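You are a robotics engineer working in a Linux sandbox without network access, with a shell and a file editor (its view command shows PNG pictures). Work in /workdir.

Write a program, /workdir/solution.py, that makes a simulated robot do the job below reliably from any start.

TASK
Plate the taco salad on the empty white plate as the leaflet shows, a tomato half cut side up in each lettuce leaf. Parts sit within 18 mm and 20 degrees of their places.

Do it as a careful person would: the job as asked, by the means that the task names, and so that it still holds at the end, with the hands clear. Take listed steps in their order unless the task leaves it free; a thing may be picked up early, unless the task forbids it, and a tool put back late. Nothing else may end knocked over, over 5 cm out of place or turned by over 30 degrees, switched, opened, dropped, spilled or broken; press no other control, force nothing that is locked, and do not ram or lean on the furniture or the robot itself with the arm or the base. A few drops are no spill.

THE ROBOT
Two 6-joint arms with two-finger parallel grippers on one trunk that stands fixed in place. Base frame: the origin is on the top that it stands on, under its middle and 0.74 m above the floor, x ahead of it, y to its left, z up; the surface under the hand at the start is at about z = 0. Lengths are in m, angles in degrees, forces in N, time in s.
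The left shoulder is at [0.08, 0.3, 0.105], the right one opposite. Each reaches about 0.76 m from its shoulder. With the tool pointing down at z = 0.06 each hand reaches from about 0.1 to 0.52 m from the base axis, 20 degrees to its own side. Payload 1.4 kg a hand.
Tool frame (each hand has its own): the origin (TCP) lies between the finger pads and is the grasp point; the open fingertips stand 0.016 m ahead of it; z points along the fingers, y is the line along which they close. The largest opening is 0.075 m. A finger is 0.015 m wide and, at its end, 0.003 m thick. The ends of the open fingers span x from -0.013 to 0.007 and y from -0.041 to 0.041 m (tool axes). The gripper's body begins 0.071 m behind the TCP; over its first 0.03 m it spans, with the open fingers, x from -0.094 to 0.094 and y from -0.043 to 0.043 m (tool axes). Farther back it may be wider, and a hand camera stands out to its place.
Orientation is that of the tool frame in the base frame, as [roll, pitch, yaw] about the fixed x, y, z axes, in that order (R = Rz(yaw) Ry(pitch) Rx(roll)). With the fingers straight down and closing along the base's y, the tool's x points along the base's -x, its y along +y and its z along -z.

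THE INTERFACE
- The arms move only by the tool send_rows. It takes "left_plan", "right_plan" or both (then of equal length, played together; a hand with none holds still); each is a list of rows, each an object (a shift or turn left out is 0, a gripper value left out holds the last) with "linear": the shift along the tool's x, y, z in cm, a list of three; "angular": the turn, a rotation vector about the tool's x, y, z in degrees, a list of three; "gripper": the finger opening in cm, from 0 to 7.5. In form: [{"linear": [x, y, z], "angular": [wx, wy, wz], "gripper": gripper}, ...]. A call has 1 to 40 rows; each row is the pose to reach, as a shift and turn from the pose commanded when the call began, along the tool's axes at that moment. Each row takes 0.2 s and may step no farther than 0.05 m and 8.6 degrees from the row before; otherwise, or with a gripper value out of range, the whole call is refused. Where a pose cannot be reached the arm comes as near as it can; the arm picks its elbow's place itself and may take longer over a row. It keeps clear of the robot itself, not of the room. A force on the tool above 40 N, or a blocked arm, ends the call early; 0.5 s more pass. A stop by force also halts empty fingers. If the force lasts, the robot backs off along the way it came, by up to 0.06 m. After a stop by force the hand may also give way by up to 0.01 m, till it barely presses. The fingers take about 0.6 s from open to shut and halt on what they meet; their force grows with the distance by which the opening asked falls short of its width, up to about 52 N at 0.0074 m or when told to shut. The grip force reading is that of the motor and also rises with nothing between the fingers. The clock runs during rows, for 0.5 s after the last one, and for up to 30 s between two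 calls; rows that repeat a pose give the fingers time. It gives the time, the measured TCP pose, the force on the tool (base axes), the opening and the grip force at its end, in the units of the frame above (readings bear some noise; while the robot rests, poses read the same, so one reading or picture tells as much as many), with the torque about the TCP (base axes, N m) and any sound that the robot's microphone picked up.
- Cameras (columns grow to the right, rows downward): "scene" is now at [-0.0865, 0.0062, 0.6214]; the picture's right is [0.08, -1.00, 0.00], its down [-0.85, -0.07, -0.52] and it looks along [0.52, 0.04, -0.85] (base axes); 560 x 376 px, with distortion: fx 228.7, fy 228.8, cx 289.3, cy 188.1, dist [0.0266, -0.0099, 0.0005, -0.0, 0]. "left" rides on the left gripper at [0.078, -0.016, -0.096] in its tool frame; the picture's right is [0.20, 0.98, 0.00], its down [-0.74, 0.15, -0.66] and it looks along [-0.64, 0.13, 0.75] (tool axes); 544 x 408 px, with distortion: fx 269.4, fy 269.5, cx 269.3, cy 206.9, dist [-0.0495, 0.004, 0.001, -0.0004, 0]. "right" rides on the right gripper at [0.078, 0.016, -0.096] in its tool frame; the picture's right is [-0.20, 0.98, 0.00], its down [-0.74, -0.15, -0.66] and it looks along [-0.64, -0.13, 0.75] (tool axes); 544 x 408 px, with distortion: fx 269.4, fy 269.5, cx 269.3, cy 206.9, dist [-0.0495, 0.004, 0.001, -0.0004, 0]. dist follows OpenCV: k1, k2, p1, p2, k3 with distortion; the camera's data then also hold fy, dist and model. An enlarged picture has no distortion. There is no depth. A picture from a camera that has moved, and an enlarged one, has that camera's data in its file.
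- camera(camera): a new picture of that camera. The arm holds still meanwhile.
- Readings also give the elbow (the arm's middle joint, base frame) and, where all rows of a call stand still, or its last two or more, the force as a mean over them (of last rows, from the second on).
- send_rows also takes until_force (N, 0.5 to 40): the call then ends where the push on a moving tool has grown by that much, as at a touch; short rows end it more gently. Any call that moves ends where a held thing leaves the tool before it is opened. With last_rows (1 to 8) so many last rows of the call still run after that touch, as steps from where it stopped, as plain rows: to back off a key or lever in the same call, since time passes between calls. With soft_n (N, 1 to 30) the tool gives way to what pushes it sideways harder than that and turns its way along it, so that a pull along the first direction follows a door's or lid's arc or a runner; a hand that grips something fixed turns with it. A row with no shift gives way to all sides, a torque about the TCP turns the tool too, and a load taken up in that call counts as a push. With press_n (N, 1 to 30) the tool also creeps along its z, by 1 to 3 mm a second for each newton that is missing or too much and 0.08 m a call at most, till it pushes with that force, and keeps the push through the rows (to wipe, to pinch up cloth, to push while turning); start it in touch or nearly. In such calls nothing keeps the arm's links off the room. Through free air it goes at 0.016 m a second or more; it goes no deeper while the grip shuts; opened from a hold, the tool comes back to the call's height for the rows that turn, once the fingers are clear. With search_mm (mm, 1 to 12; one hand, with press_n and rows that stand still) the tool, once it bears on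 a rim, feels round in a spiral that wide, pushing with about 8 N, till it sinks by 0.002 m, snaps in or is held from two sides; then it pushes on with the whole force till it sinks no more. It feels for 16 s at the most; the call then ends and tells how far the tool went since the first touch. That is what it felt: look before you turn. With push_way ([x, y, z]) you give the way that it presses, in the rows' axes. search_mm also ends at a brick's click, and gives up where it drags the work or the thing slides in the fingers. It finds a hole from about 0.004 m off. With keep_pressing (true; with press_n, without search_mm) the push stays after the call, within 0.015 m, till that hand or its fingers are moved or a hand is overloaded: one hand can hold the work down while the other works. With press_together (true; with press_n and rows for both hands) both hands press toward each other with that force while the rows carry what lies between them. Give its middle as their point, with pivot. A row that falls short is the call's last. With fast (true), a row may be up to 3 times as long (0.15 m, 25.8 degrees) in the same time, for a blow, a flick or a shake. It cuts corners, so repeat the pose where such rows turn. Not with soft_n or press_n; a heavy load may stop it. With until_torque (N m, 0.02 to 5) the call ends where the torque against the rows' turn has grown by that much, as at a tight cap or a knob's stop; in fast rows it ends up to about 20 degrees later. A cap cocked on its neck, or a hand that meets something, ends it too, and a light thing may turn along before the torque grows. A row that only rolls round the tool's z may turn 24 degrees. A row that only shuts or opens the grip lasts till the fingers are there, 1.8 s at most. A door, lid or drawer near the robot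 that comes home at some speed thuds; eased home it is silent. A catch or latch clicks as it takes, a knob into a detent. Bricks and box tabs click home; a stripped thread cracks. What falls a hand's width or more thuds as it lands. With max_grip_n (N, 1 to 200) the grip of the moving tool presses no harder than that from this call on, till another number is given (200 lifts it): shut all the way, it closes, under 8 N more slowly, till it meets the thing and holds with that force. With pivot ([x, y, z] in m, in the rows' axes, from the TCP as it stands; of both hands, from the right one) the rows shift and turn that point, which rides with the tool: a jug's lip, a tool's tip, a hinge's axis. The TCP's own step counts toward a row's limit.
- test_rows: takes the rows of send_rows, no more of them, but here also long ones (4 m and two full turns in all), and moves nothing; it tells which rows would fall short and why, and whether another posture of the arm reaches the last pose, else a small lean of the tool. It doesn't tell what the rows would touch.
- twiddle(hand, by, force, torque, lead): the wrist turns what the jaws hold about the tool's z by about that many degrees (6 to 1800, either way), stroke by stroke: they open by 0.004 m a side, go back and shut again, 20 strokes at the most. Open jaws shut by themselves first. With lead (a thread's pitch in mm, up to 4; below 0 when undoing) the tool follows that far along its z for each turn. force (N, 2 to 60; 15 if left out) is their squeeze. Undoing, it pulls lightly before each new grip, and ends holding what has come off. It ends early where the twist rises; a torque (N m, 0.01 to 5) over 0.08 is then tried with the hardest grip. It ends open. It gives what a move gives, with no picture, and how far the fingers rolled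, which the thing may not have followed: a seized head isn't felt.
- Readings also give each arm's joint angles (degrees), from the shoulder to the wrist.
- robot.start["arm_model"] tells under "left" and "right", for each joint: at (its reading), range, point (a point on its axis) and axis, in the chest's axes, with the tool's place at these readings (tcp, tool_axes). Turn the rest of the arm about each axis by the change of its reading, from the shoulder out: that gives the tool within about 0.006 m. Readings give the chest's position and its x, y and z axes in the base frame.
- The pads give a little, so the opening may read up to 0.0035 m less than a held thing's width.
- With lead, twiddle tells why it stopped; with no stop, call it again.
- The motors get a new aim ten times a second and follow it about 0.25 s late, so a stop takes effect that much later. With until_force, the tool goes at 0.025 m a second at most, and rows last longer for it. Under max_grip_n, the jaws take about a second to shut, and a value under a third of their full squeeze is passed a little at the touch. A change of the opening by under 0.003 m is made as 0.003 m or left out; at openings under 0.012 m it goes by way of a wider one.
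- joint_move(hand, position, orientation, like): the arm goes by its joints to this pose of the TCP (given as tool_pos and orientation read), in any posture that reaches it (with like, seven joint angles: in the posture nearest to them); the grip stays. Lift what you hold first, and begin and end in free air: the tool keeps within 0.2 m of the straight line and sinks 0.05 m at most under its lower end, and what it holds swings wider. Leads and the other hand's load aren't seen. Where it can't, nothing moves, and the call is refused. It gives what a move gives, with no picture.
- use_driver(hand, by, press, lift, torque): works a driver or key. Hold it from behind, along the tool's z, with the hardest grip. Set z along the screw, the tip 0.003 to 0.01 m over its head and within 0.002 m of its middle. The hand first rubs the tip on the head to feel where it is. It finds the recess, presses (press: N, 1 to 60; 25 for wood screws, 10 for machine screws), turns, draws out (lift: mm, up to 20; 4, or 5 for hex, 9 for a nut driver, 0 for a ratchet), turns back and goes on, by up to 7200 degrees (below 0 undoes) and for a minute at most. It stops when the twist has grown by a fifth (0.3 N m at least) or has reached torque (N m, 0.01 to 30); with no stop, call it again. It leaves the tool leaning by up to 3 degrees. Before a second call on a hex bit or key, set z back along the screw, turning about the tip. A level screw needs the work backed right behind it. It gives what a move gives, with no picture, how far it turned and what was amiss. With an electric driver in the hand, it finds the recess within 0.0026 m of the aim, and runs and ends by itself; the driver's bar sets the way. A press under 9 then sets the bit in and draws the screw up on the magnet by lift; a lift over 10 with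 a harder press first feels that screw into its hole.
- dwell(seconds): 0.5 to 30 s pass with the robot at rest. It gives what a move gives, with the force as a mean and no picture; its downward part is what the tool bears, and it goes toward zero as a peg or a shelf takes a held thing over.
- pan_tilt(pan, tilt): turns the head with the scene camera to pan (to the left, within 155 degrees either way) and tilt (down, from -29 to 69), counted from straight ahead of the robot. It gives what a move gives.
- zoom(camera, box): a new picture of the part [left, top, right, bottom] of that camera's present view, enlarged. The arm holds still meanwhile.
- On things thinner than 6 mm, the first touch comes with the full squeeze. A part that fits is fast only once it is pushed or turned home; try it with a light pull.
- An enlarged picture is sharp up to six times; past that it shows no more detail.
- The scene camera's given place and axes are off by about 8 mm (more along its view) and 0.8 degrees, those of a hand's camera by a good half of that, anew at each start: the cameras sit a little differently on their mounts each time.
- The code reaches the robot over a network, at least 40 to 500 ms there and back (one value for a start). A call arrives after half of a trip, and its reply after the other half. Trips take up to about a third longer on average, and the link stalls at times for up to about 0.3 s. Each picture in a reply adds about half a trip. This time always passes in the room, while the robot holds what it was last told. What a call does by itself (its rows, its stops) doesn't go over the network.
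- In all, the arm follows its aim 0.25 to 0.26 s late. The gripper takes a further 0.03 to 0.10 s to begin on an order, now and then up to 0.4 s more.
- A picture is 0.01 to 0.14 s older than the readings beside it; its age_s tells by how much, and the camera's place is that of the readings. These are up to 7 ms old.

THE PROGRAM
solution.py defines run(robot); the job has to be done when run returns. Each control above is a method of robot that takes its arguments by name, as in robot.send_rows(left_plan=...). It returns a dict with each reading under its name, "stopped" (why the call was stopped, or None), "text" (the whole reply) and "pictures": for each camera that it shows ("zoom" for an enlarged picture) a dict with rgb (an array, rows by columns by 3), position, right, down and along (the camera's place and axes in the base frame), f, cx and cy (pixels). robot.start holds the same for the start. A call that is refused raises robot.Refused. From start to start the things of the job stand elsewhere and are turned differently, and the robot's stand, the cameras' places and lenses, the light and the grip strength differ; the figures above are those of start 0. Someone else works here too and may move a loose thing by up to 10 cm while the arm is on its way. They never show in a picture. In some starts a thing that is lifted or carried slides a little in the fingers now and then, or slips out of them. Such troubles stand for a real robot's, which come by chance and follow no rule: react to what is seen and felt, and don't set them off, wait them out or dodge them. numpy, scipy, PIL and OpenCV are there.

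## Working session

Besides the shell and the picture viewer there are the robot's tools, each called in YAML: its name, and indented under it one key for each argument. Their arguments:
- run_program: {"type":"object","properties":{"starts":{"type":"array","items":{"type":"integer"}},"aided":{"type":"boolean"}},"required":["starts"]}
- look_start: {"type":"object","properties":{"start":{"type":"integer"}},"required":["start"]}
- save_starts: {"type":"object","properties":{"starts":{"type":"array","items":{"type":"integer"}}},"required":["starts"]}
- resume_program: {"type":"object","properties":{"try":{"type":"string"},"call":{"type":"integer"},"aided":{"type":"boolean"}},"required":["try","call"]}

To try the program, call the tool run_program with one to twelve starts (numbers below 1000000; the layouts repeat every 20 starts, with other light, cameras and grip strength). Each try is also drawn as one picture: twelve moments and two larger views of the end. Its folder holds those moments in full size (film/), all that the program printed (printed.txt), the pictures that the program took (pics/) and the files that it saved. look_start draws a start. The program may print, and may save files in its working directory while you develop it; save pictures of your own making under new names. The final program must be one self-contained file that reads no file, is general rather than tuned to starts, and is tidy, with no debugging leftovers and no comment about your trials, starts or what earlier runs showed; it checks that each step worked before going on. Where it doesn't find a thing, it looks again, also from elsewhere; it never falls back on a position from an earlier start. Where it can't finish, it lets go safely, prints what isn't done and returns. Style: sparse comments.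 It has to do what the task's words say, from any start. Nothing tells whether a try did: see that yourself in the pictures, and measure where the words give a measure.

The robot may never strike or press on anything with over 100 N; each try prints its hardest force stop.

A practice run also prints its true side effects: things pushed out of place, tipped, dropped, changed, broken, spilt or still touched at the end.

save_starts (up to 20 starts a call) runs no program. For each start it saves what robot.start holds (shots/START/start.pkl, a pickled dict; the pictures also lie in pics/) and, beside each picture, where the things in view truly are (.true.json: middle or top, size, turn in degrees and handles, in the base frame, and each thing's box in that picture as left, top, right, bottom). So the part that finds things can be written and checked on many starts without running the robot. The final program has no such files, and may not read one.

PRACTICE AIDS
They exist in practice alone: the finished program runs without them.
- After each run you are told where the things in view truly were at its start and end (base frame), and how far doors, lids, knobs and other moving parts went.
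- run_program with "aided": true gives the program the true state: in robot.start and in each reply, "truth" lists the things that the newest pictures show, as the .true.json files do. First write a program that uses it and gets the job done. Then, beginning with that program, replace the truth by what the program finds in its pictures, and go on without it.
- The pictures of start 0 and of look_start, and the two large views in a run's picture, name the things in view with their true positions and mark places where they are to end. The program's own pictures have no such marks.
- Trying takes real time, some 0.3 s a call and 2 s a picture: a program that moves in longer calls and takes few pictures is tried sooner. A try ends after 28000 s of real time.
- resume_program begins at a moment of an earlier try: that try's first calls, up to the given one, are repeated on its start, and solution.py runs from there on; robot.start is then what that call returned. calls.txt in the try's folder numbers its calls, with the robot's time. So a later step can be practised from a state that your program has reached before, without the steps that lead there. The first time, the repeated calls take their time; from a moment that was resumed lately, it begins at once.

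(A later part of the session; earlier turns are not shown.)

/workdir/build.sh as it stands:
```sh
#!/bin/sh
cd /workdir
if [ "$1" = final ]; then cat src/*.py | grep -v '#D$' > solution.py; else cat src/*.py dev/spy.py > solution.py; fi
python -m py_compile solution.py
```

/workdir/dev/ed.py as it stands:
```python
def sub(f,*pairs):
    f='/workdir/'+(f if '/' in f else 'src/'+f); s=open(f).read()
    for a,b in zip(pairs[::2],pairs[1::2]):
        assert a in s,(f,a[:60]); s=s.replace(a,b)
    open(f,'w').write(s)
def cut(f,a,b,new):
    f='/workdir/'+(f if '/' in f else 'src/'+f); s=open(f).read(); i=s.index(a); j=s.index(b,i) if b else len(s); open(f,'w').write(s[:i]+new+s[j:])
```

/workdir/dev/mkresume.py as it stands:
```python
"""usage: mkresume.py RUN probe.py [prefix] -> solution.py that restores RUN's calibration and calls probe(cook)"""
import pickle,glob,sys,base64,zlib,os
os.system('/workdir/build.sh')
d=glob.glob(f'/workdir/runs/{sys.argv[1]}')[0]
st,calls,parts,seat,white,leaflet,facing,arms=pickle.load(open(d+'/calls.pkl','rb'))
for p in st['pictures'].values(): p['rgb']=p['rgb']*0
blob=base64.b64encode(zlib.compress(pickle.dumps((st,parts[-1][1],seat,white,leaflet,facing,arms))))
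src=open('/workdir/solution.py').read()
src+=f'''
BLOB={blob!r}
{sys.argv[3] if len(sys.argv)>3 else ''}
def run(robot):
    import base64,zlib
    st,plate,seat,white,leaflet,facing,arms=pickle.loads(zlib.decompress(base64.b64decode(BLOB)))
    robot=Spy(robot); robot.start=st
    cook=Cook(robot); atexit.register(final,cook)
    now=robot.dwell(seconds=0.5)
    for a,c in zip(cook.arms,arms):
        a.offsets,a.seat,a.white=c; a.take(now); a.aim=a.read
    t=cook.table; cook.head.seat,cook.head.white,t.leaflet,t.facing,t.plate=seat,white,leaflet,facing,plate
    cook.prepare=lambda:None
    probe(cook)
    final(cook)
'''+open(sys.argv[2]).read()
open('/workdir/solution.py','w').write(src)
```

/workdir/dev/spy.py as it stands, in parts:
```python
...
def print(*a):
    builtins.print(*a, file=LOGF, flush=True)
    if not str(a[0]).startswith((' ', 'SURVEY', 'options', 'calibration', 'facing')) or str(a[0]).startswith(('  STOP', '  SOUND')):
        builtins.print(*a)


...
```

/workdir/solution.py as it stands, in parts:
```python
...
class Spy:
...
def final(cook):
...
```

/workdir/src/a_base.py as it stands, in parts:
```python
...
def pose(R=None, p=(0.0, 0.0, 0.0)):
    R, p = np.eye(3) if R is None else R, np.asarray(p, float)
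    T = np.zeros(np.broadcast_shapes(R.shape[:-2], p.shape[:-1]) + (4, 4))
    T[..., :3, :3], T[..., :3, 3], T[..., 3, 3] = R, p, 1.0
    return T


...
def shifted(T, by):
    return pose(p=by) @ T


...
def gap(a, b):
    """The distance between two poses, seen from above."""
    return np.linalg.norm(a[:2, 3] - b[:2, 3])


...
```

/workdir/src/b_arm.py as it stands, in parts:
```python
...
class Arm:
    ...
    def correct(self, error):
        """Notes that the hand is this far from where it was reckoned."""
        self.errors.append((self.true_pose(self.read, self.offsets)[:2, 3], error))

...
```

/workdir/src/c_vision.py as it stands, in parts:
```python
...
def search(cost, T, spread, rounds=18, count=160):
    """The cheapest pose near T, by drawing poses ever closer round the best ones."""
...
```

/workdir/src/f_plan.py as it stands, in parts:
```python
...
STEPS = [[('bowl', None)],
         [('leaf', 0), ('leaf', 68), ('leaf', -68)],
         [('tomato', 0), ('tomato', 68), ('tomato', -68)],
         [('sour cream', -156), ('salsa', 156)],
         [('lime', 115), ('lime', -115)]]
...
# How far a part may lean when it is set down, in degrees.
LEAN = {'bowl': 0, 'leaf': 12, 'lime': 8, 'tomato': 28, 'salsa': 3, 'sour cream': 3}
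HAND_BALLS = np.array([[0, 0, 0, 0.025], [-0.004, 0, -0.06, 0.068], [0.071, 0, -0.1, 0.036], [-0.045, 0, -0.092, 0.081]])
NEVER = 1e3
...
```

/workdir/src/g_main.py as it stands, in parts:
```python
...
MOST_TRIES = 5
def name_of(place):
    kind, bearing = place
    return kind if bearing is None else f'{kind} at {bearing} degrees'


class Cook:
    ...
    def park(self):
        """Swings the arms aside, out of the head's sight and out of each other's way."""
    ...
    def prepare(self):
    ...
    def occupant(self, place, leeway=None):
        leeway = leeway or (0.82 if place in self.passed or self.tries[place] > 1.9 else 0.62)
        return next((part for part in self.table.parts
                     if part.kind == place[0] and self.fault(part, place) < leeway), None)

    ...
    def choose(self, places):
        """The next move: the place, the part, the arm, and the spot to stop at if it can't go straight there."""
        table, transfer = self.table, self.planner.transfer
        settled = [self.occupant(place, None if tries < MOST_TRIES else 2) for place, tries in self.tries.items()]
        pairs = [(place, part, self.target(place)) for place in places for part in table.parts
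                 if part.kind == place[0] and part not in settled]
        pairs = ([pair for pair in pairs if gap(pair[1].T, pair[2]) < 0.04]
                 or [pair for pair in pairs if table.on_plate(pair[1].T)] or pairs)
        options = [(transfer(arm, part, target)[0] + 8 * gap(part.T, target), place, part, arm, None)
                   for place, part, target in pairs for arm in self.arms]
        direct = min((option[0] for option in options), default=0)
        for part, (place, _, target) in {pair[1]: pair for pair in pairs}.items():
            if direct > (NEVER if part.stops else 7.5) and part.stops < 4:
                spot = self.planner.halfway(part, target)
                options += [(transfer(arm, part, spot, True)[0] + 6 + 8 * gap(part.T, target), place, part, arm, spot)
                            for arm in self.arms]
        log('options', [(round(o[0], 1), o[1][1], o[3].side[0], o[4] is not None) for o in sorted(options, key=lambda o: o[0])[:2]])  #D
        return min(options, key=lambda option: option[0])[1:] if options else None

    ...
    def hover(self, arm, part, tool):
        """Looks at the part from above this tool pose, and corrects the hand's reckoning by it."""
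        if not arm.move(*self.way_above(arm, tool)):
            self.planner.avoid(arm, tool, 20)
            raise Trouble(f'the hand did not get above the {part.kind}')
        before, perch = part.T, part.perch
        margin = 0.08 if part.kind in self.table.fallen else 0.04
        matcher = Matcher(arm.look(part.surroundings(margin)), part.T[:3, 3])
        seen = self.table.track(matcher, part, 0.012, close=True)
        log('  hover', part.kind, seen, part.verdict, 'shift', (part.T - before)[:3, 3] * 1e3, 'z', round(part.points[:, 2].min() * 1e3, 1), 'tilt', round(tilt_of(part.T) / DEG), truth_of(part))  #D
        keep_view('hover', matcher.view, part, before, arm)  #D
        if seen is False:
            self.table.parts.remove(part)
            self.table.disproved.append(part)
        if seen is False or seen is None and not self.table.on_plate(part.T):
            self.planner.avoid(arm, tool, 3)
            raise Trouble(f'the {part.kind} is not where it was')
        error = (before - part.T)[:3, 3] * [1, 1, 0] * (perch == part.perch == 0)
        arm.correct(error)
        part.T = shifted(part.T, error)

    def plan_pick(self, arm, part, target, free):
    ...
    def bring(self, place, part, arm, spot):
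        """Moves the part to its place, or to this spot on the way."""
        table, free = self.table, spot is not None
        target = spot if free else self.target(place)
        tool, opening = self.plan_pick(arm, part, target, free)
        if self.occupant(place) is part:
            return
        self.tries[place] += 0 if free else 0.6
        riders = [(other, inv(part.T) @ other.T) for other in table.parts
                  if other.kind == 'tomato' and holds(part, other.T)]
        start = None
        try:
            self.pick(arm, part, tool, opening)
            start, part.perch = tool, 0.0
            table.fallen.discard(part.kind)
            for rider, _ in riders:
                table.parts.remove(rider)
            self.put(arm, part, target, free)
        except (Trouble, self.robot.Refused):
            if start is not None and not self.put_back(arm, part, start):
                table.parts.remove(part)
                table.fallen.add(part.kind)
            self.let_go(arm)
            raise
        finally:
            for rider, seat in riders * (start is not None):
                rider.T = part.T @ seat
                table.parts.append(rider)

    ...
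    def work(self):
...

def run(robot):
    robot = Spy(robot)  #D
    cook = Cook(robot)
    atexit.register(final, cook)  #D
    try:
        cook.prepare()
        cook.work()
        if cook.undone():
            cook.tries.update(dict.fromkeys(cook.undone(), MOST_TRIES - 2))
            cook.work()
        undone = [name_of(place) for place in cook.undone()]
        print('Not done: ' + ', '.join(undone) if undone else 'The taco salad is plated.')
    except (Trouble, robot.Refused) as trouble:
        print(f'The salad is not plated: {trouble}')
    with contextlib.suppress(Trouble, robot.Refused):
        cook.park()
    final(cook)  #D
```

```bash
cd /workdir; grep -B9 -A3 "looking again" runs/077_start67/log.txt | cut -c1-170; echo ------; grep -B14 -A22 "looking again" runs/077_start60/log.txt | cut -c1-170; grep -c "blocked\|astride\|relieved" runs/077*/log.txt | tr '\n' ' '
```

```text
  hover tomato True (0.06 1.00) shift [-4.8 -4.  -2.7] z -4.0 tilt 0 | err [-12.3 -20.9  -3.6] yaw -68 ttilt 0 z 0.008
  miss [ 0.2 -0.   3. ] [-0.6 -0.4  3.4] then [-0.5 -0.2  3. ]
  touch 38.0 0.6
  touch 42.0 0.7
  touch 40.0 0.1
  touch 38.3 1.2
  touch 37.400000000000006 1.1
  touch 36.5 0.6
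  shut False 0.0365 0.6 tilt 20 opening 52 elbow 93
the fingers missed the tomato; looking again
SURVEY 299 11  worst bowl 0.41 bow2/4 lea3/3 lea3/3 lea4/3 tom3/3 tom4/3
options [(5.9, 68, 'r', False), (1004.2, 68, 'l', False)]
  hover tomato True (0.08 1.00) shift [-16.4 -10.4  -2.3] z -3.3 tilt 0 | err [-24.2 -27.9  -2.9] yaw -63 ttilt 0 z 0.008
--
  set down 1.3 tilt 21 lean 0 off [0. 0. 0.] elbow 48
  rim [54, 54] 54 [-1.1 -0.   0.5]
  put (0.10 0.37) [-0.9 -0.3  0. ] yaw -60 tilt 0 | err [ -1.5 -20.9   0.4] yaw -63 ttilt 0 z 0.017
SURVEY 329 11  worst bowl 0.39 bow2/4 lea3/3 lea3/3 lea4/3 tom3/3 tom5/2 tom4/3
options [(2.2, -156, 'l', False), (3.9, 156, 'l', False)]
  hover sour cream True (0.12 1.00) shift [3.8 3.5 1.5] z 6.3 tilt 0 | err [  7.3 -10.7  -0.7] yaw -21 ttilt 0 z 0.022
  shut True 0.0435 6.2 tilt 0 opening 67 elbow 131
  in hand 1.02 [-0.3 -2.9  0.5] [ 0.1  0.9 -0.6] 0.0435 6.4 | err [ 9.3 30.1  0.6] yaw -21 ttilt 0 z 0.094
  rim [43, 42] 50 [-14.2 -40.8  -0.1]
the plate is not where it was; looking again
SURVEY 356 11  worst bowl 0.39 bow2/4 lea3/3 lea3/3 lea4/3 tom3/2 tom5/2 tom4/3
options [(2.3, -156, 'l', False), (3.9, 156, 'l', False)]
  hover sour cream True (0.24 1.00) shift [8.2 2.1 0.8] z 5.6 tilt 0 | err [ 12.4 -12.2  -1.4] yaw -40 ttilt 0 z 0.022
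------
options [(6.4, 68, 'l', False), (8.7, 68, 'r', False)]
  hover leaf True (0.43 1.00) shift [-2.4 -0.1  1.9] z 2.5 tilt 0 | err [-8.8 -2.6  2. ] yaw 3 ttilt 0 z 0.011
  STOP 212 stopped in row 1 (left hand): the held thing left the tool; the commanded pose is now the measured one
  SHORT []
  shut True 0.0443 2.3 tilt 0 opening 68 elbow 103
  detour 20 3.07 0.41
  in hand 0.41 [ 0.4 -0.6  0.5] [ 1.9  1.1 -0.6] 0.0443 3.0 | err [-7.7  0.9  0.5] yaw 4 ttilt 12 z 0.093
  rim [46, 46] 51 [-1.1  0.6 -0.6]
  set down 4.6 tilt 10 lean 12 off [1.3 3.3 2.7] elbow 72
  rim [62, 62] 67 [-0.1  0.3 -0.3]
  put (0.45 1.00) [1.1 2.9 0.6] yaw -1 tilt 0 | err [-9.6  2.3  0.1] yaw 2 ttilt 0 z 0.017
SURVEY 231 11  worst leaf 0.75 bow2/4 lea2/3 lea2/7 lea1/3
options [(2.1, -68, 'r', False), (3.2, 0, 'r', False)]
  hover tomato False (3.47 1.00) shift [0. 0. 0.] z 7.3 tilt 0 | err [-31.9 -73.4   0.6] yaw -43 ttilt 0 z 0.015
the tomato is not where it was; looking again
SURVEY 245 11  worst leaf 0.44 bow3/4 lea2/3 lea2/4 lea1/3
options [(1.7, -68, 'r', False), (2.6, 0, 'r', False)]
  hover tomato True (0.05 1.00) shift [-3.7 -4.5  1.7] z 8.9 tilt 0 | err [-7.1 -2.6  2.2] yaw -78 ttilt 0 z 0.015
  shut True 0.0294 1.5 tilt 0 opening 52 elbow 81
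  in hand 0.27 [ 0.9 -0.1  0.9] [-0.   0.3 -0.1] 0.0294 2.3 | err [-4.2  1.8  2.1] yaw -77 ttilt 1 z 0.058
  rim [97, 97] 98 [ 0.1 -1.3  1.1]
  set down 0.0 tilt 0 lean 0 off [0. 0. 0.] elbow 89
  miss [ 1.4 -0.4 -0.6] [ 1.1 -1.4  4.1] then [ 0.8 -1.4  2.9]
  rim [110, 107] 109 [-0.7  0.6 -0.2]
  put (0.09 1.00) [ 2.5  0.2 -1.7] yaw 60 tilt 0 | err [-4.5  3.  -1.3] yaw 88 ttilt 0 z 0.017
SURVEY 276 11  worst leaf 0.46 bow3/4 lea2/3 lea2/5 lea1/3 tom5/3
options [(5.8, 0, 'r', False), (6.4, 0, 'r', False)]
  hover tomato True (0.11 1.00) shift [-5.  -6.  -5.6] z 1.8 tilt 46 | err [-8.9 -1.5  0.7] yaw 49 ttilt 47 z 0.011
  shut True 0.0293 1.9 tilt 16 opening 52 elbow 116
  detour 1 2.49 1.21
  in hand 1.22 [ 1.9 -0.2  1.5] [ 0.2  0.2 -0.3] 0.0293 1.2 | err [-6.1 -0.6  1.3] yaw 55 ttilt 16 z 0.061
  rim [46, 46] 47 [-2.6  3.1 -1.3]
  set down 1.6 tilt 16 lean 14 off [0. 0. 0.] elbow 61
  rim [59, 59] 59 [-0.7  0.8  0.1]
  put (0.09 0.48) [-1.6  0.3 -1.9] yaw 86 tilt 0 | err [-5.8  2.6 -1.5] yaw 68 ttilt 0 z 0.017
SURVEY 306 11  worst leaf 0.43 bow3/4 lea2/3 lea2/4 lea1/3 tom1/2 tom4/3
options [(7.4, 68, 'r', False), (10.9, 68, 'r', True)]
runs/077_start53/log.txt:0 runs/077_start54/log.txt:0 runs/077_start56/log.txt:0 runs/077_start60/log.txt:0 runs/077_start61/log.txt:3 runs/077_start62/log.txt:1 runs/077_start63/log.txt:1 runs/077_start65/log.txt:1 runs/077_start67/log.txt:0 runs/077_start68/log.txt:0 runs/077_start70/log.txt:1 runs/077_start72/log.txt:0 
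```

```bash
cd /workdir; cut -c1-170 runs/077_start67/log.txt | grep -v "set down\|shut\|detour\|touch\|miss" | head -90; for f in runs/077*/log.txt; do head -2 $f | cut -c1-220| tr '\n' ' ' | sed 's/array//g; s/  */ /g'; echo; done
```

```text
calibration [ 2.2  0.7  3.9 -4.7  8.8 -0.7] [(array([ 2.4, -0.3,  0.2, -2.9, -2.2, -1. ]), array([-4.6,  1.4,  0.5])), (array([-2.6,  1.1,  0.1,  4.7,  1.9, -2.5]), array
facing -1.208366236104658 -4.5 plate [340.2  40.1   0. ]
SURVEY 43 11  worst leaf 0.51 
options [(5.4, None, 'l', False), (1002.9, None, 'r', False)]
  hover bowl True (0.41 1.00) shift [ 8.6 -2.7  0.2] z 3.5 tilt 0 | err [ 17.5 -17.4  -3.5] yaw -2 ttilt 0 z 0.034
  narrowed 0.007 2.2
  canted 0.007 2.3
  canted 0.0072 3.4
  in hand 0.4 [1.3 0.  0.7] [-0.7 -0.6 -0.2] 0.0072 4.1 | err [ -0.9 -19.7   0.5] yaw -1 ttilt 2 z 0.083
  rim [39, 38] 39 [ 1.1  0.6 -0.5]
  rim [80, 80] 80 [-0.6 -0.2 -0.5]
  put (0.34 1.00) [-1.3  0.6  0.2] yaw 0 tilt 0 | err [ -2.8 -17.9   0.2] yaw -2 ttilt 0 z 0.033
SURVEY 73 11  worst leaf 0.78 bow2/3
options [(2.2, -68, 'r', False), (2.7, -68, 'r', False)]
  hover leaf True (0.35 1.00) shift [-7.5 -1.2  1.1] z 8.1 tilt 0 | err [-12.8 -15.8   0.6] yaw -1 ttilt 0 z 0.018
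  in hand 0.38 [ 0.3 -0.6  0.2] [1.6 2.3 0.3] 0.0444 2.3 | err [ -2.3 -18.4  -0.9] yaw -1 ttilt 0 z 0.054
  rim [47, 46] 43 [-3.6 -0.2 -0.2]
  rim [72, 72] 71 [-1.4  0.5  0.5]
  put (0.47 1.00) [0.6 1.6 0.9] yaw -1 tilt 0 | err [ -5.6 -18.    0.4] yaw -3 ttilt 0 z 0.017
SURVEY 103 11  worst leaf 0.79 bow2/3 lea3/3
options [(5.0, 0, 'l', False), (6.5, 0, 'r', False)]
  hover leaf True (0.62 1.00) shift [-8.   2.5  7.7] z 10.3 tilt 0 | err [-15.2  -9.9   6.8] yaw -1 ttilt 10 z 0.014
  STOP 120 stopped in row 1 (left hand): the held thing left the tool; the commanded pose is now the measured one
  SHORT []
  in hand 0.57 [ 1.  -2.4  1.2] [-1.2 -3.6  0.1] 0.0426 3.8 | err [ -2.4 -18.2   2.5] yaw 1 ttilt 19 z 0.087
  rim [41, 41] 44 [-0.1  1.3 -0.8]
  rim [61, 62] 62 [-0.   1.   0.3]
  put (0.36 1.00) [5.7 0.7 1.3] yaw 3 tilt 0 | err [ -1.8 -17.8   0.8] yaw -1 ttilt 0 z 0.017
SURVEY 139 11  worst leaf 0.34 bow2/3 lea3/3 lea3/3
options [(8.1, 68, 'r', True), (18.8, 68, 'r', False)]
  hover leaf True (0.48 1.00) shift [-7.4 -7.  -1. ] z 5.5 tilt 0 | err [-14.  -23.8  -2. ] yaw -2 ttilt 0 z 0.018
  in hand 0.39 [1.  0.2 0.9] [-0.2  1.8 -1.2] 0.0444 2.7 | err [-6.6 -3.8  3.2] yaw 0 ttilt 1 z 0.047
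  rim [32, 32] 31 [ 0.9 -4.3 -1.7]
  rim [31, 32] 32 [-0.8  0.5 -0.4]
  put (0.42 1.00) [1.4 1.6 1.6] yaw -2 tilt 0 | err [-2.7 -7.2  1.1] yaw -3 ttilt 0 z 0.011
SURVEY 169 11  worst leaf 0.57 bow2/3 lea3/3 lea2/4
options [(6.0, 68, 'l', False), (15.5, 68, 'r', False)]
  hover leaf True (0.44 0.91) shift [-14.1 -48.6   1.7] z 2.2 tilt 0 | err [-2.1 -7.6  1.7] yaw -3 ttilt 0 z 0.011
  hover leaf True (0.44 1.00) shift [-0.4 -3.6  0.2] z 2.4 tilt 0 | err [11.6 37.4  1.9] yaw -2 ttilt 0 z 0.011
  in hand 0.37 [-0.4  0.2 -0.2] [ 2.3  1.  -1.4] 0.0449 1.4 | err [ 3.4 -8.7 -0.3] yaw -0 ttilt 12 z 0.095
  rim [54, 54] 50 [-3.  -9.5  1.4]
  rim [66, 66] 66 [0.8 1.  0.2]
  put (0.50 1.00) [0.7 3.4 1.8] yaw 0 tilt 0 | err [  0.1 -16.5   1.3] yaw -2 ttilt 0 z 0.017
SURVEY 205 11  worst bowl 0.37 bow2/4 lea3/3 lea2/3 lea3/3
options [(2.0, -68, 'r', False), (2.4, -68, 'r', False)]
  hover tomato True (0.06 1.00) shift [-1.8  1.7  0.2] z 7.5 tilt 0 | err [-10.  -12.7   0.8] yaw -22 ttilt 0 z 0.015
  in hand 0.44 [-0.6 -0.2 -0.2] [-0.1  0.6  0.1] 0.0287 2.0 | err [ -6.4 -14.5   1. ] yaw -21 ttilt 1 z 0.064
  rim [47, 47] 47 [ 1.3 -0.4  1.9]
  rim [61, 61] 61 [-0.1  0.  -0.1]
  put (0.11 1.00) [ 1.   0.3 -2.6] yaw 14 tilt 0 | err [ -4.  -18.4  -2.3] yaw -9 ttilt 0 z 0.017
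SURVEY 238 11  worst bowl 0.38 bow2/4 lea3/3 lea2/3 lea4/3 tom4/3
options [(4.2, 0, 'r', False), (4.5, 0, 'r', False)]
  hover tomato True (0.06 1.00) shift [-3.6 -1.7 -0.1] z 7.2 tilt 0 | err [-12.4 -15.9   0.5] yaw -21 ttilt 0 z 0.015
  STOP 249 stopped in row 1 (right hand): the held thing left the tool; the commanded pose is now the measured one
  SHORT []
  in hand 1.35 [-0.6 -0.6 -0.2] [ 0.   0.7 -0.1] 0.0293 2.9 | err [  0.4 -15.8   4.7] yaw -21 ttilt 15 z 0.059
  rim [43, 44] 44 [-4.8 -1.3 -2. ]
  rim [55, 55] 55 [-1.4 -0.2 -0.8]
  put (0.12 0.77) [ 4.8 -1.5 -2.3] yaw -28 tilt 0 | err [ -0.  -19.3  -1.9] yaw -36 ttilt 0 z 0.017
SURVEY 268 11  worst bowl 0.41 bow2/4 lea3/4 lea3/3 lea4/3 tom3/3 tom4/3
options [(6.1, 68, 'r', False), (8.7, 68, 'r', True)]
  hover tomato True (0.06 1.00) shift [-4.8 -4.  -2.7] z -4.0 tilt 0 | err [-12.3 -20.9  -3.6] yaw -68 ttilt 0 z 0.008
SURVEY 299 11  worst bowl 0.41 bow2/4 lea3/3 lea3/3 lea4/3 tom3/3 tom4/3
options [(5.9, 68, 'r', False), (1004.2, 68, 'l', False)]
  hover tomato True (0.08 1.00) shift [-16.4 -10.4  -2.3] z -3.3 tilt 0 | err [-24.2 -27.9  -2.9] yaw -63 ttilt 0 z 0.008
  in hand 0.18 [ 0.3 -0.5  0.4] [-0.   0.8 -0. ] 0.0293 2.7 | err [  5.9 -13.2   3.3] yaw -63 ttilt 3 z 0.079
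  rim [49, 49] 53 [-7.7 -6.2 -2.2]
  rim [54, 54] 54 [-1.1 -0.   0.5]
  put (0.10 0.37) [-0.9 -0.3  0. ] yaw -60 tilt 0 | err [ -1.5 -20.9   0.4] yaw -63 ttilt 0 z 0.017
SURVEY 329 11  worst bowl 0.39 bow2/4 lea3/3 lea3/3 lea4/3 tom3/3 tom5/2 tom4/3
options [(2.2, -156, 'l', False), (3.9, 156, 'l', False)]
  hover sour cream True (0.12 1.00) shift [3.8 3.5 1.5] z 6.3 tilt 0 | err [  7.3 -10.7  -0.7] yaw -21 ttilt 0 z 0.022
  in hand 1.02 [-0.3 -2.9  0.5] [ 0.1  0.9 -0.6] 0.0435 6.4 | err [ 9.3 30.1  0.6] yaw -21 ttilt 0 z 0.094
  rim [43, 42] 50 [-14.2 -40.8  -0.1]
the plate is not where it was; looking again
SURVEY 356 11  worst bowl 0.39 bow2/4 lea3/3 lea3/3 lea4/3 tom3/2 tom5/2 tom4/3
options [(2.3, -156, 'l', False), (3.9, 156, 'l', False)]
  hover sour cream True (0.24 1.00) shift [8.2 2.1 0.8] z 5.6 tilt 0 | err [ 12.4 -12.2  -1.4] yaw -40 ttilt 0 z 0.022
  in hand 0.24 [ 0.7 -1.6  0.8] [ 0.   0.2 -0. ] 0.0438 9.3 | err [ -6.5 -12.4   0.1] yaw -40 ttilt 0 z 0.095
  rim [45, 45] 45 [ 2.  -0.5 -1.6]
  rim [58, 58] 59 [-0.9 -2.1  0. ]
  put (0.11 1.00) [2.2 1.2 1.3] yaw 0 tilt 0 | err [ -3.2 -12.7   1.3] yaw -41 ttilt 0 z 0.021
SURVEY 385 11  worst bowl 0.39 bow2/4 lea3/3 lea3/4 lea4/3 tom3/3 tom5/2 tom4/3 sou2/1
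options [(4.0, 156, 'l', False), (1002.2, 156, 'r', False)]
  hover salsa True (0.06 1.00) shift [ 4.   4.6 -0.9] z 2.5 tilt 0 | err [  6.1 -11.5   2.5] yaw 33 ttilt 0 z 0.015
  in hand 0.11 [ 0.2 -3.1  0.9] [-0.1  0.4  0.1] 0.0444 8.5 | err [ -1.7 -13.1  -1. ] yaw 33 ttilt 0 z 0.057
  rim [50, 49] 49 [2.  1.4 1.8]
  rim [71, 71] 71 [ 0.3 -0.1  0.4]
  put (0.27 1.00) [ 0.5 -1.9  1. ] yaw 35 tilt 0 | err [  1.6 -11.7   1. ] yaw 53 ttilt 0 z 0.021
SURVEY 413 11  worst bowl 0.39 bow2/4 lea3/3 lea3/4 lea4/3 tom3/3 tom5/2 tom4/3 sou2/2 sal3/1
calibration [ 2.3 2.3 12.1 -9.8 9.9 -1.6] [(([ 0.2, -0.9, 0.3, -1.2, 0.7, 2.5]), ([ 3.5, -2.4, -12.7])), (([-0.9, 0.5, 0.7, 1.4, 0.6, 0.2]), ([ 0.4, -2.2, 0.2]))] 8.412819552768884 facing -0.9791831180523285 -4.2 plate [289. 152.7 0. ] 
calibration [-1.3 -0.2 9.4 -1.1 -2.9 -0.7] [(([0.7, 0.3, 0. , 1. , 2.6, 0.5]), ([-7.7, -2.9, 1.1])), (([ 0.2, 0.1, 0.7, -0.1, 0. , -1.6]), ([-1.2, 2.4, 2.1]))] 7.561320624003203 facing -46.66653505558137 -46.2 plate [387.5 112.8 0. ] 
calibration [-0.9 -1.4 11.3 2.8 -2.8 -0.4] [(([ 0.6, 0.3, -0.4, -0.5, 1.8, 0.2]), ([-6.9, -3.3, 3.4])), (([ 0.4, -0.4, 0.5, -1.3, 0.6, 0.3]), ([ 6.6, 5.7, -10.2]))] 9.151463713041329 facing 0.6249012916860243 2.6 plate [343.4 6. 0. ] 
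calibration [-0.2 0.3 -5.4 -1.1 0.2 -0.3] [(([-0. , 0.8, -0.2, 2.3, 1.2, -0.3]), ([-6.6, -3.5, 2.1])), (([ 0.2, 0.1, 0.2, 1.6, 1.2, -0.8]), ([ 1.9, 1. , -7.5]))] 7.769795921380803 facing 0.6252961249419272 0.1 plate [349.6 -3.4 0. ] 
calibration [ 2.8 0.6 18. -6.2 7. 0.8] [(([ 0.7, -0.4, 0.6, -2.3, 0.8, -1.3]), ([1.8, 0.6, 5.4])), (([ 0.2, 0.4, -0.4, -0.6, 1.4, 1. ]), ([-2.4, 1.7, -3.5]))] 7.33305051455457 facing 0.3126480624709638 -1.9 plate [366.2 2.4 0. ] 
calibration [ 2.7 -5.1 7.1 13.2 6.3 -0.2] [(([ 0.4, -1.1, 1.5, -1.4, 0.6, -1.1]), ([ 0.6, -0.7, 0.8])), (([-1.2, -0. , 0.9, 0.9, -1. , 1.7]), ([-7.3, -2.6, 2.7]))] 8.57721477217375 facing 0.35447924299425654 0.4 plate [321.3 12.4 0. ] 
calibration [-0.4 -1.9 2.2 3.5 -1.4 0.5] [(([ 0.5, -0.5, 0.3, -1.7, 0.7, 2. ]), ([-1.4, 0.2, 1.1])), (([-0.6, 0.2, 0.2, -0.2, -0.7, -0.5]), ([-0.5, -2.8, 2.9]))] 4.9392408099139296 facing -0.3542818263663051 -1.6 plate [348.9 110.6 0. ] 
calibration [-2.7 -2.9 -3.6 10.4 -7.5 0. ] [(([-1.1, 0.9, -0.5, 1. , -0.2, -2.5]), ([-3.1, 0.8, -3.4])), (([ 1.2, -0.4, 0.9, -1.5, 1.7, 1.6]), ([ 4.2, 0.4, -7.3]))] 8.552621886156649 facing 0.7498025833720485 1.2 plate [304.3 101.8 0. ] 
calibration [ 2.2 0.7 3.9 -4.7 8.8 -0.7] [(([ 2.4, -0.3, 0.2, -2.9, -2.2, -1. ]), ([-4.6, 1.4, 0.5])), (([-2.6, 1.1, 0.1, 4.7, 1.9, -2.5]), ([-0.6, 1.6, 7.6]))] 10.983912091791844 facing -1.208366236104658 -4.5 plate [340.2 40.1 0. ] 
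calibration [-2.3 -1.6 0.3 2. -6.9 -0.5] [(([ 0.1, 0.1, -0.3, -1.1, 0.2, -0. ]), ([-1.5, -1.6, 0.3])), (([-0.4, -0. , 0.2, -1. , -0.1, -1.8]), ([ 6.6, 3.9, -5.4]))] 5.952272680233189 facing -0.437549354156988 -0.7 plate [367. 99.4 0. ] 
calibration [ -0.6 2.6 12.6 -14. -2.6 0.5] [(([-2.1, 0.8, -0. , 2.8, -0.9, 1. ]), ([-0.8, 1.5, 4. ])), (([-0.7, 0.3, 0.8, 0.9, -2.7, -0.4]), ([-2.1, -0.8, -5.5]))] 8.142221503072186 facing -0.041633763895341416 0.5 plate [354.8 104.7 0. ] 
calibration [ 2.3 0.3 -9.5 -1.3 8.2 0.2] [(([ 1.1, -0.1, 0.4, -1.3, -0.8, 0.3]), ([-4.7, -5.7, 0.6])), (([-0.6, 0.6, -0.3, 2.7, 2.8, -0.3]), ([-6.8, -1.6, 8.1]))] 8.789267348325877 facing 0.833662361046586 0.6 plate [342. 6. 0.] 
```

```bash
cd /workdir; grep -h "^SCORE" runs/0[5-7]*/log.txt | grep -o "[a-z]*[0-9/-]*t[0-9][0-9]*" | tr '\n' ' '; echo; grep -A32 "SURVEY 306" runs/077_start60/log.txt | cut -c1-170; grep -h -B3 -A3 "blocked\|astride\|relieved" runs/077*/log.txt | cut -c1-150
```

```text
bow367/174t8 bow6/0t4 bow262/65t31 tom6t14 
SURVEY 306 11  worst leaf 0.43 bow3/4 lea2/3 lea2/4 lea1/3 tom1/2 tom4/3
options [(7.4, 68, 'r', False), (10.9, 68, 'r', True)]
  hover tomato True (0.14 1.00) shift [ 6.1 -6.5 -4.8] z 1.2 tilt 44 | err [-1.8  0.3  0. ] yaw 79 ttilt 44 z 0.011
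  shut True 0.0294 2.4 tilt 4 opening 52 elbow 50
  detour 26 5.29 2.73
  in hand 1.12 [ 2.8 -2.6  1.6] [0.5 0.7 0.1] 0.0294 2.3 | err [-4.9  2.7 -0.9] yaw 77 ttilt 26 z 0.081
  rim [50, 50] 50 [-2.4 -3.7 -1.6]
  set down 2.8 tilt 14 lean 28 off [0.  0.  0.5] elbow 48
  rim [59, 59] 59 [-1.3  0.   0.3]
  put (0.07 0.37) [-0.4 -0.9  0. ] yaw 15 tilt 0 | err [-9.5  5.3 -0.6] yaw 75 ttilt 14 z 0.018
SURVEY 335 11  worst leaf 0.66 bow3/4 lea2/3 lea2/7 lea0/3 tom1/2 tom8/3 tom5/3
options [(2.7, 68, 'l', False), (6.2, 68, 'r', False)]
  hover tomato True (0.17 1.00) shift [-6.3  1.6  2.5] z 11.6 tilt 0 | err [-11.2   2.5   2. ] yaw 77 ttilt 14 z 0.018
SURVEY 343 11  worst leaf 0.73 bow3/4 lea2/3 lea2/7 lea0/3 tom1/2 tom8/3 tom5/3
options [(2.7, 68, 'l', False), (6.0, 68, 'r', False)]
  hover tomato True (0.18 1.00) shift [0.1 0.6 2.5] z 11.6 tilt 0 | err [-4.9  1.7  2. ] yaw 89 ttilt 14 z 0.018
SURVEY 351 11  worst leaf 0.43 bow3/4 lea2/3 lea2/4 lea1/3 tom1/2 tom8/3 tom4/3
options [(2.7, 68, 'l', False), (5.7, 68, 'r', False)]
  hover tomato True (0.18 1.00) shift [-0.3 -0.4  2.7] z 11.7 tilt 0 | err [-5.1  0.6  2. ] yaw 79 ttilt 14 z 0.018
SURVEY 359 11  worst leaf 0.63 bow3/4 lea2/3 lea2/6 lea1/3 tom1/2 tom8/3 tom4/3
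options [(2.1, 156, 'l', False), (4.7, -156, 'l', False)]
  hover salsa True (0.12 1.00) shift [3.1 4.4 0.9] z 6.2 tilt 0 | err [-5.8  3.7 -0.8] yaw -58 ttilt 0 z 0.022
  shut True 0.0445 7.0 tilt 4 opening 67 elbow 120
  in hand 0.48 [0.2 0.4 0. ] [ 0.2 -0.2 -0.2] 0.0445 6.9 | err [-2.2 -2.3 -1.2] yaw -57 ttilt 1 z 0.058
  rim [83, 83] 101 [-3.8 -0.6  1.1]
  set down 0.2 tilt 3 lean 2 off [0.  0.  0.6] elbow 97
  rim [92, 92] 109 [-0.9 -0.9 -0.1]
  put (0.39 1.00) [-3.4  1.4  0.5] yaw 9 tilt 0 | err [-6.8 -2.8  0.5] yaw -78 ttilt 0 z 0.021
SURVEY 386 11  worst leaf 0.48 bow3/4 lea2/3 lea2/5 lea1/3 tom1/2 tom8/3 tom5/3 sal2/2
options [(4.7, -156, 'l', False), (6.2, -156, 'r', False)]
  refused 2.2 7
  hover sour cream True (0.07 1.00) shift [-0.8  2.8 -0.9] z 2.5 tilt 0 | err [-10.1  -1.3   2.5] yaw 70 ttilt 0 z 0.015
  shut True 0.0445 4.7 tilt 20 opening 67 elbow 136
  rim [6, 17] 32 [  0.6 186.5  -0.9]
  set down 2.4 tilt 26 lean 0 off [0. 0. 0.] elbow 84
  miss [-3.  -1.4 -2.8] [-1.2 -0.7  4.3] then [1.3 0.1 4.1]
  relieved 4.1 [1.5 0.8 4.6]
  rim [44, 55] 86 [-27.2  25.6   0.1]
  put (0.48 1.00) [1.4 0.6 0. ] yaw -60 tilt 0 | err [15.7  1.7  0. ] yaw -1 ttilt 0 z 0.027
SURVEY 77 11  worst bowl 0.62 
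--
  rim [37, 37] 48 [-3.1 -0.9  0.9]
  set down 1.9 tilt 30 lean 0 off [0. 0. 0.] elbow 115
  miss [-4.7  2.8 -4.3] [-0.5 -1.9  4.6] then [ 2.  -3.   4.1]
  relieved 4.1 [ 1.9 -2.8  4.6]
  rim [83, 83] 87 [ 0.2 -0.3  0.1]
  put (0.36 1.00) [ 5.  -8.9  0.4] yaw -2 tilt 0 | err [ 7.2 -0.7  0.4] yaw -3 ttilt 0 z 0.033
SURVEY 111 11  worst leaf 0.41 bow5/2
options [(4.3, 68, 'l', False), (4.6, 68, 'r', False)]
  hover leaf True (0.50 1.00) shift [2.1 0.5 3.8] z 3.7 tilt 9 | err [8.6 1.5 3.6] yaw 2 ttilt 11 z 0.014
  miss [-0.3  0.   2. ] [-0.6  0.6  4.2] then [-0.4  0.4  4. ]
  relieved 4.0 [-1.  -0.9  6.6]
  touch 44.0 0.6
  STOP 130 stopped in row 1 (left hand): the held thing left the tool; the commanded pose is now the measured one
  SHORT []
--
options [(7.8, 68, 'l', False), (9.7, 68, 'r', False)]
  hover tomato True (0.21 1.00) shift [-0.4 -8.  -1.2] z 7.5 tilt 0 | err [-1.5 -6.9 -1.1] yaw -26 ttilt 0 z 0.017
  miss [ 2.6  2.1 -1.1] [3.9 1.6 6.1] then [3.  0.3 6. ]
  relieved 6.0 [1.1 1.9 7.2]
  shut True 0.0285 3.1 tilt 10 opening 41 elbow 108
  in hand 0.31 [2.7 2.8 2.1] [0.1 0.5 0.1] 0.0285 2.2 | err [-1.8  9.8  3.5] yaw -20 ttilt 14 z 0.054
  rim [47, 47] 47 [  1.8 -10.   -2.7]
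--
  rim [95, 95] 109 [1.3 3.8 0.9]
  set down 0.0 tilt 1 lean 0 off [0. 0. 0.] elbow 116
  miss [0.3 0.2 1.1] [-0.8  0.2  5. ] then [-1.1 -0.4  4.4]
  relieved 4.4 [-1.6  0.1  5.3]
  rim [100, 100] 111 [ 0.  -0.7 -0.4]
  put (0.62 1.00) [-2.6  0.5 -1.3] yaw -20 tilt 0 | err [ 5.1 -0.7 -1.3] yaw -19 ttilt 0 z 0.021
SURVEY 354 11  worst bowl 0.46 bow1/5 lea3/3 lea3/3 lea3/4 tom1/2 tom4/2 tom4/3 sal2/2
--
  rim [24, 33] 49 [ 1.7 -3.7  9.9]
  set down 5.2 tilt 32 lean 12 off [3.5 0.  3.5] elbow 53
  miss [ 2.3 -2.2 -4.2] [1.7 1.5 4.1] then [1.3 1.2 3.7]
  relieved 3.7 [0.9 0.8 4. ]
  rim [47, 61] 74 [-27.   -9.4  42.8]
  put (0.37 1.00) [4.5 0.9 0. ] yaw 0 tilt 0 | err [ 1.8  3.5 -0.5] yaw -1 ttilt 0 z 0.017
SURVEY 148 11  worst lime 0.54 bow3/4 lea3/3 lea3/3
--
  rim [84, 84] 106 [-1.6 -0.6 -0.5]
  set down 0.1 tilt 4 lean 0 off [0. 0. 0.] elbow 115
  miss [-0.2  0.5 -0.1] [-1.   1.2  4.6] then [-1.8  0.5  4.1]
  relieved 4.1 [-1.8  0.9  5.3]
  rim [92, 92] 113 [-1.1 -1.1 -0.2]
  put (0.59 1.00) [-1.9 -0.4 -0.4] yaw 5 tilt 0 | err [-4.1  4.1 -0.4] yaw 26 ttilt 0 z 0.021
SURVEY 389 11  worst bowl 0.45 bow2/4 lea2/3 lea4/3 lea3/3 tom2/2 tom6/3 tom4/3 sal2/3
```

```bash
cd /workdir/dev; cat > e.py <<'E'
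from ed import *
sub('f_plan.py', "'tomato': 28,", "'tomato': 20,")
sub('g_main.py', """        error = (before - part.T)[:3, 3] * [1, 1, 0] * (perch == part.perch == 0)
        arm.correct(error)
        part.T = shifted(part.T, error)
""", """        if perch == part.perch == 0 and gap(before, part.T) < 0.028:
            error = (before - part.T)[:3, 3] * [1, 1, 0]
            arm.correct(error)
            part.T = shifted(part.T, error)
""", '''"""Looks at the part from above this tool pose, and corrects the hand's reckoning by it."""''',
'''"""Looks at the part from above this tool pose. A small shift is put down to the hand's reckoning."""''')
E
python e.py; grep -h "  hover" ../runs/07[07]*/log.txt ../runs/069*/log.txt | python -c "
import sys,re,numpy as np
print(np.sort([round(np.hypot(*np.array(re.search(r'shift \[([^\]]*)\]',l)[1].split(),float)[:2]),1) for l in sys.stdin])[-20:])"
cat > /tmp/probe.py <<'E'
def probe(cook):
    del STEPS[2:]
    cook.tries = {place: 0 for step in STEPS for place in step}
    cook.work()
E
python mkresume.py 077_start54 /tmp/probe.py
```

```text
[11.3 11.7 12.  12.1 12.7 13.  13.2 13.4 13.6 15.3 15.7 16.2 18.2 18.3
 19.4 35.5 37.  50.6 51.  54.1]
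```

resume_program:
  try: "077_start54"
  call: 520
  aided: true

```text
start 54: the program ran to its end; ended at 1037 s after 102 calls; force stops 0; side effects: none; picture: runs/078_start54/film.png
truly, at the start (base frame, m): serving plate middle [0.39, 0.113, 0.012], turned -138.0 degrees; filled tortilla bowl middle [0.66, 0.354, 0.034], turned -158.0 degrees; salsa pot middle [0.406, 0.377, 0.015], turned 48.0 degrees; sour cream pot middle [0.537, 0.289, 0.022], turned -126.0 degrees; lettuce leaf middle [0.169, 0.037, 0.018], turned 164.0 degrees; vine tomato half middle [0.044, -0.144, 0.01], turned -50.0 degrees; lettuce leaf middle [0.194, -0.087, 0.018], turned 135.0 degrees; vine tomato half middle [0.201, -0.277, 0.01], turned -179.0 degrees; lettuce leaf middle [0.296, -0.136, 0.018], turned -23.0 degrees; vine tomato half middle [0.17, -0.134, 0.015], turned -135.0 degrees; lime wedge middle [0.11, -0.117, 0.019], turned -135.0 degrees; lime wedge middle [0.072, -0.078, 0.019], turned -129.0 degrees; prep board middle [0.606, 0.291, 0.004], turned -142.0 degrees; prep board middle [0.18, -0.103, 0.004], turned -135.0 degrees; plating leaflet middle [0.584, -0.093, 0.133], turned -135.0 degrees; checked tea towel middle [0.78, 0.472, 0.024], its own corners [[0.769, 0.411, 0.001], [0.706, 0.57, 0.001], [0.679, 0.478, 0.001], [0.956, 0.386, 0.001]], 17% lying open
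truly, at the end (base frame, m): serving plate middle [0.39, 0.113, 0.012], turned -138.0 degrees; filled tortilla bowl middle [0.388, 0.112, 0.033], turned -148.0 degrees; salsa pot middle [0.357, 0.196, 0.021], turned 79.0 degrees; sour cream pot middle [0.301, 0.149, 0.021], turned 135.0 degrees; lettuce leaf middle [0.478, 0.147, 0.017], turned 112.0 degrees; vine tomato half middle [0.478, 0.145, 0.017], turned 126.0 degrees; lettuce leaf middle [0.453, 0.044, 0.017], turned 42.0 degrees; vine tomato half middle [0.453, 0.044, 0.017], turned -128.0 degrees; lettuce leaf middle [0.352, 0.026, 0.017], turned 155.0 degrees; vine tomato half middle [0.352, 0.023, 0.017], turned -25.0 degrees; lime wedge middle [0.423, 0.196, 0.018], turned -21.0 degrees; lime wedge middle [0.304, 0.084, 0.018], turned 108.0 degrees
FINAL tries {('bowl', None): 2.0} cpu 21
SCORE bow2/-13 lea5/-3 lea5/-1 lea4/-2
```

```bash
cd /workdir; cut -c1-180 runs/078_start54/log.txt
```

```text
SURVEY 13 11  worst lime 0.66 bow7/6 lea8/4 lea2/2 lea2/4
options [(3.3, None, 'l', False), (3.5, None, 'r', False)]
  hover bowl True (0.42 0.97) shift [-0.7 -1.8 -2.5] z 2.6 tilt 0 | err [-2.2 -2.6 -3.4] yaw -0 ttilt 0 z 0.033
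SURVEY 19 11  worst lime 0.66 bow7/6 lea8/4 lea2/2 lea2/4
options [(3.3, None, 'l', False), (3.5, None, 'r', False)]
  hover bowl True (0.42 0.97) shift [-0.2  0.1 -2.5] z 2.6 tilt 0 | err [-1.7 -0.7 -3.4] yaw -0 ttilt 0 z 0.033
SURVEY 25 11  worst lime 0.66 bow7/6 lea8/4 lea2/2 lea2/4
options [(3.3, None, 'l', False), (3.5, None, 'r', False)]
  hover bowl True (0.42 0.98) shift [-0.1  0.  -2.4] z 2.7 tilt 0 | err [-1.5 -0.7 -3.3] yaw -0 ttilt 0 z 0.033
SURVEY 31 11  worst lime 0.65 bow7/6 lea8/4 lea2/2 lea2/4
options [(3.3, None, 'l', False), (3.5, None, 'r', False)]
  hover bowl True (0.43 0.97) shift [ 0.1  0.2 -2.4] z 2.7 tilt 0 | err [-1.4 -0.6 -3.3] yaw -0 ttilt 0 z 0.033
SURVEY 37 11  worst lime 0.67 bow7/6 lea8/4 lea2/2 lea2/4
options [(3.3, None, 'l', False), (3.5, None, 'r', False)]
  hover bowl True (0.43 0.98) shift [-0.2 -0.1 -2.2] z 2.9 tilt 0 | err [-1.6 -0.9 -3.1] yaw -0 ttilt 0 z 0.033
SURVEY 43 11  worst lime 0.66 bow7/6 lea8/4 lea2/2 lea2/4
options [(14.7, 0, 'l', True), (14.8, 0, 'l', False)]
  hover leaf True (0.41 1.00) shift [-0.3  1.6  1.8] z 7.2 tilt 0 | err [-4.6 -0.8  0.7] yaw 1 ttilt 0 z 0.017
  shut True 0.0439 1.8 tilt 13 opening 56 elbow 61
  detour 11 5.33 0.93
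  in hand 0.52 [ 0.6 -1.2  0.9] [2.2 1.  0.1] 0.0439 2.2 | err [-6.2 -1.6  2.1] yaw 1 ttilt 6 z 0.064
  rim [38, 38] 39 [ 4.1  2.  -2. ]
  set down 0.3 tilt 11 lean 0 off [0. 0. 0.] elbow 120
  rim [40, 40] 40 [ 0.3  1.3 -0.4]
  put (0.40 1.00) [0.1 0.9 1.4] yaw 14 tilt 0 | err [-2.8  1.   0.9] yaw -1 ttilt 0 z 0.011
SURVEY 71 11  worst lime 0.67 bow7/6 lea2/2 lea2/4
options [(7.0, 0, 'r', False), (7.3, 0, 'l', False)]
  hover leaf True (0.41 1.00) shift [-1.5 -4.7  2.7] z 2.9 tilt 0 | err [-4.9 -0.3  2.4] yaw -0 ttilt 0 z 0.011
  shut True 0.0449 1.4 tilt 10 opening 68 elbow 77
  detour 23 5.25 0.59
  in hand 0.35 [-0.1  0.8  0.1] [ 1.8  1.9 -1.7] 0.0449 1.5 | err [-4.   3.4 -2. ] yaw 2 ttilt 13 z 0.059
  rim [31, 36] 45 [-0.3 -4.1 -0.5]
  set down 5.3 tilt 17 lean 6 off [ 2.4 -2.5  1.8] elbow 43
  miss [1.8 1.  2.5] [ 0.7  0.7 -2.9] then [-1.1 -0.4 -2.6]
  rim [71, 71] 70 [1.2 1.6 1. ]
  put (0.35 1.00) [ 1.2 -2.7 -1. ] yaw -1 tilt 0 | err [-3.4 -1.1 -1.5] yaw 0 ttilt 0 z 0.017
SURVEY 101 11  worst lime 0.67 bow7/6 lea2/5 lea2/3 lea2/4
FINAL tries {('bowl', None): 2.0} cpu 21
SCORE bow2/-13 lea5/-3 lea5/-1 lea4/-2
```

```bash
cd /workdir/dev; cat > e.py <<'E'
from ed import *
sub('g_main.py', """        if self.occupant(place) is part:
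            return
""", """        if self.occupant(place) is part:
            self.passed.add(place)
            return
""", """            if direct > (NEVER if part.stops else 7.5) and part.stops < 4:
""", """            if direct > (40 if part.stops or gap(part.T, target) < 0.04 else 7.5) and part.stops < 4:
""")
E
python e.py; cd ..; ls runs | wc -l; grep -H "looking again" runs/0[5-7]*/printed.txt runs/0[34]*/printed.txt | sed 's#runs/##; s#/printed.txt:# #; s/; looking again//' | grep -v "not where it was\|no grasp" | awk '{k=$1; $1=""; a[k]=a[k] ";" $0} END {for (k in a) print k, a[k]}' | sort | cut -c1-200
```

```text
129
044_start14 ; the hand did not get above the tomato; the hand did not get above the tomato
044_start6 ; the fingers missed the tomato; the fingers missed the tomato
044_start7 ; the leaf did not come down; the tomato did not come down; the tomato did not come down
046_start13 ; the leaf slipped
046_start17 ; the tomato slipped
046_start19 ; the fingers missed the leaf
046_start34 ; the fingers missed the tomato
064_start10 ; there is no way to set the bowl down; there is no way to set the bowl down; there is no way to set the bowl down
064_start12 ; the fingers missed the bowl
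064_start7 ; the fingers missed the leaf
070_start53 ; the fingers missed the tomato; the fingers missed the tomato; the fingers missed the lime
070_start54 ; the bowl slipped; the fingers missed the bowl; the fingers missed the sour cream
070_start55 ; the tomato does not show clearly
075_start54 ; the fingers missed the bowl
077_start54 ; the fingers missed the tomato
077_start67 ; the fingers missed the tomato
```

```bash
cd /workdir/dev; cat > e.py <<'E'
from ed import *
cut('g_main.py', "def run(robot):", None, '''def run(robot):
    robot = Spy(robot)  #D
    cook = Cook(robot)
    atexit.register(final, cook)  #D
    try:
        cook.prepare()
        cook.work()
        if cook.undone():
            cook.tries.update(dict.fromkeys(cook.undone(), MOST_TRIES - 2))
            cook.work()
    except (Trouble, robot.Refused) as trouble:
        print(f'Giving up: {trouble}')
    with contextlib.suppress(Trouble, robot.Refused):
        cook.park()
    undone = [name_of(place) for place in cook.undone()]
    print('Not done: ' + ', '.join(undone) if undone else 'The taco salad is plated.')
    final(cook)  #D
''')
E
python e.py; cd ..; ./build.sh final; wc -l solution.py; awk 'length>120 {print FILENAME":"FNR": "length}' solution.py; grep -n "log(\|keep_view\|truth\|Spy\|verdict = \|\.seen\|\.gain\|\.shown\|\.reply" solution.py; python - <<'E'
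import ast,re
s=open('/workdir/solution.py').read(); t=ast.parse(s)
names=set()
for n in ast.walk(t):
    if isinstance(n,(ast.FunctionDef,ast.ClassDef)): names.add(n.name)
    if isinstance(n,ast.Name) and isinstance(n.ctx,ast.Store): names.add(n.id)
    if isinstance(n,ast.Attribute) and isinstance(n.ctx,ast.Store): names.add(n.attr)
    if isinstance(n,ast.alias): names.add(n.asname or n.name)
print([n for n in names if len(re.findall(r'\b'+re.escape(n)+r'\b',s))<2])
for f in ast.walk(t):
    if isinstance(f,ast.FunctionDef):
        st={n.id for n in ast.walk(f) if isinstance(n,ast.Name) and isinstance(n.ctx,ast.Store)}|{a.arg for a in f.args.args}
        ld={n.id for n in ast.walk(f) if isinstance(n,ast.Name) and isinstance(n.ctx,ast.Load)}
        if st-ld-{'_'}: print(f.name,st-ld)
E
python -m pyflakes solution.py 2>&1 | head
```

```text
1734 solution.py
solution.py:503: 124
solution.py:504: 121
solution.py:951: 121
solution.py:1128: 121
solution.py:1140: 122
solution.py:1276: 121
solution.py:1333: 121
solution.py:1552: 122
solution.py:1573: 121
617:        red, green, blue = cv2.split(np.log(blurred(view.rgb, 0.0004 * self.scale) + 4))
775:    blue = np.log(cv2.GaussianBlur(view.rgb[..., 2].astype(np.float32), (0, 0), 0.8) + 5)
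989:        T, verdict = self.fit(matcher, part.kind, part.T, reach, rot(swing(part.T[:3, 2]) * keep_lean), part.perch)
1055:        T, verdict = self.fit(matcher, kind, poses[scores.argmin()], 0.005, perch=perch)
1555:        verdict = matcher.verdict(part.kind, T)
['z1', 'z0', 'map_coordinates', 'run']
between {'z0', 'z1'}
in_hand {'self'}
lower {'self'}
let_go {'self'}
python3.13: No module named pyflakes
```

```bash
cd /workdir; awk 'length>120 {print}' solution.py
```

```text
    'leaf': np.vstack([ring(0.0424, 0.0103, 0.0231, 40), ring(0.037, -0.002, 0.0205, 24), ring(0.022, -0.0105, 0.012, 12)]),
    'tomato': np.vstack([ring(0.0153, 0.008, count=32)] + [ring(0.0146 * np.cos(t), 0.008 - 0.0164 * np.sin(t), count=20)
        """The pose of a standing part near T, and the verdict on it. It has this lean unless another fits far better."""
HAND_BALLS = np.array([[0, 0, 0, 0.025], [-0.004, 0, -0.06, 0.068], [0.071, 0, -0.1, 0.036], [-0.045, 0, -0.092, 0.081]])
        return np.array([[grasp(valley + side * 90, side * 26, pitch, heading(valley * DEG) * 0.0475 + 0.016 * UP, 0.008)]
                                             for which, T, cost in self.failed if which is arm and gap(T, part.T) < 0.07)
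            if all(min(*self.rooms(apply(T, shape), part, T), self.hand_rooms(T[None], arm.width, part, T).min()) > 0.007
                    + 0.02 * np.log1p((slid ** 2).sum(1) / 0.003 ** 2) + 0.03 * (turn_from(expected, poses) / loose) ** 2)
        """Corrects the hand's reckoning and its view by the plate's rim. Tells whether the rim is where it should be."""
```

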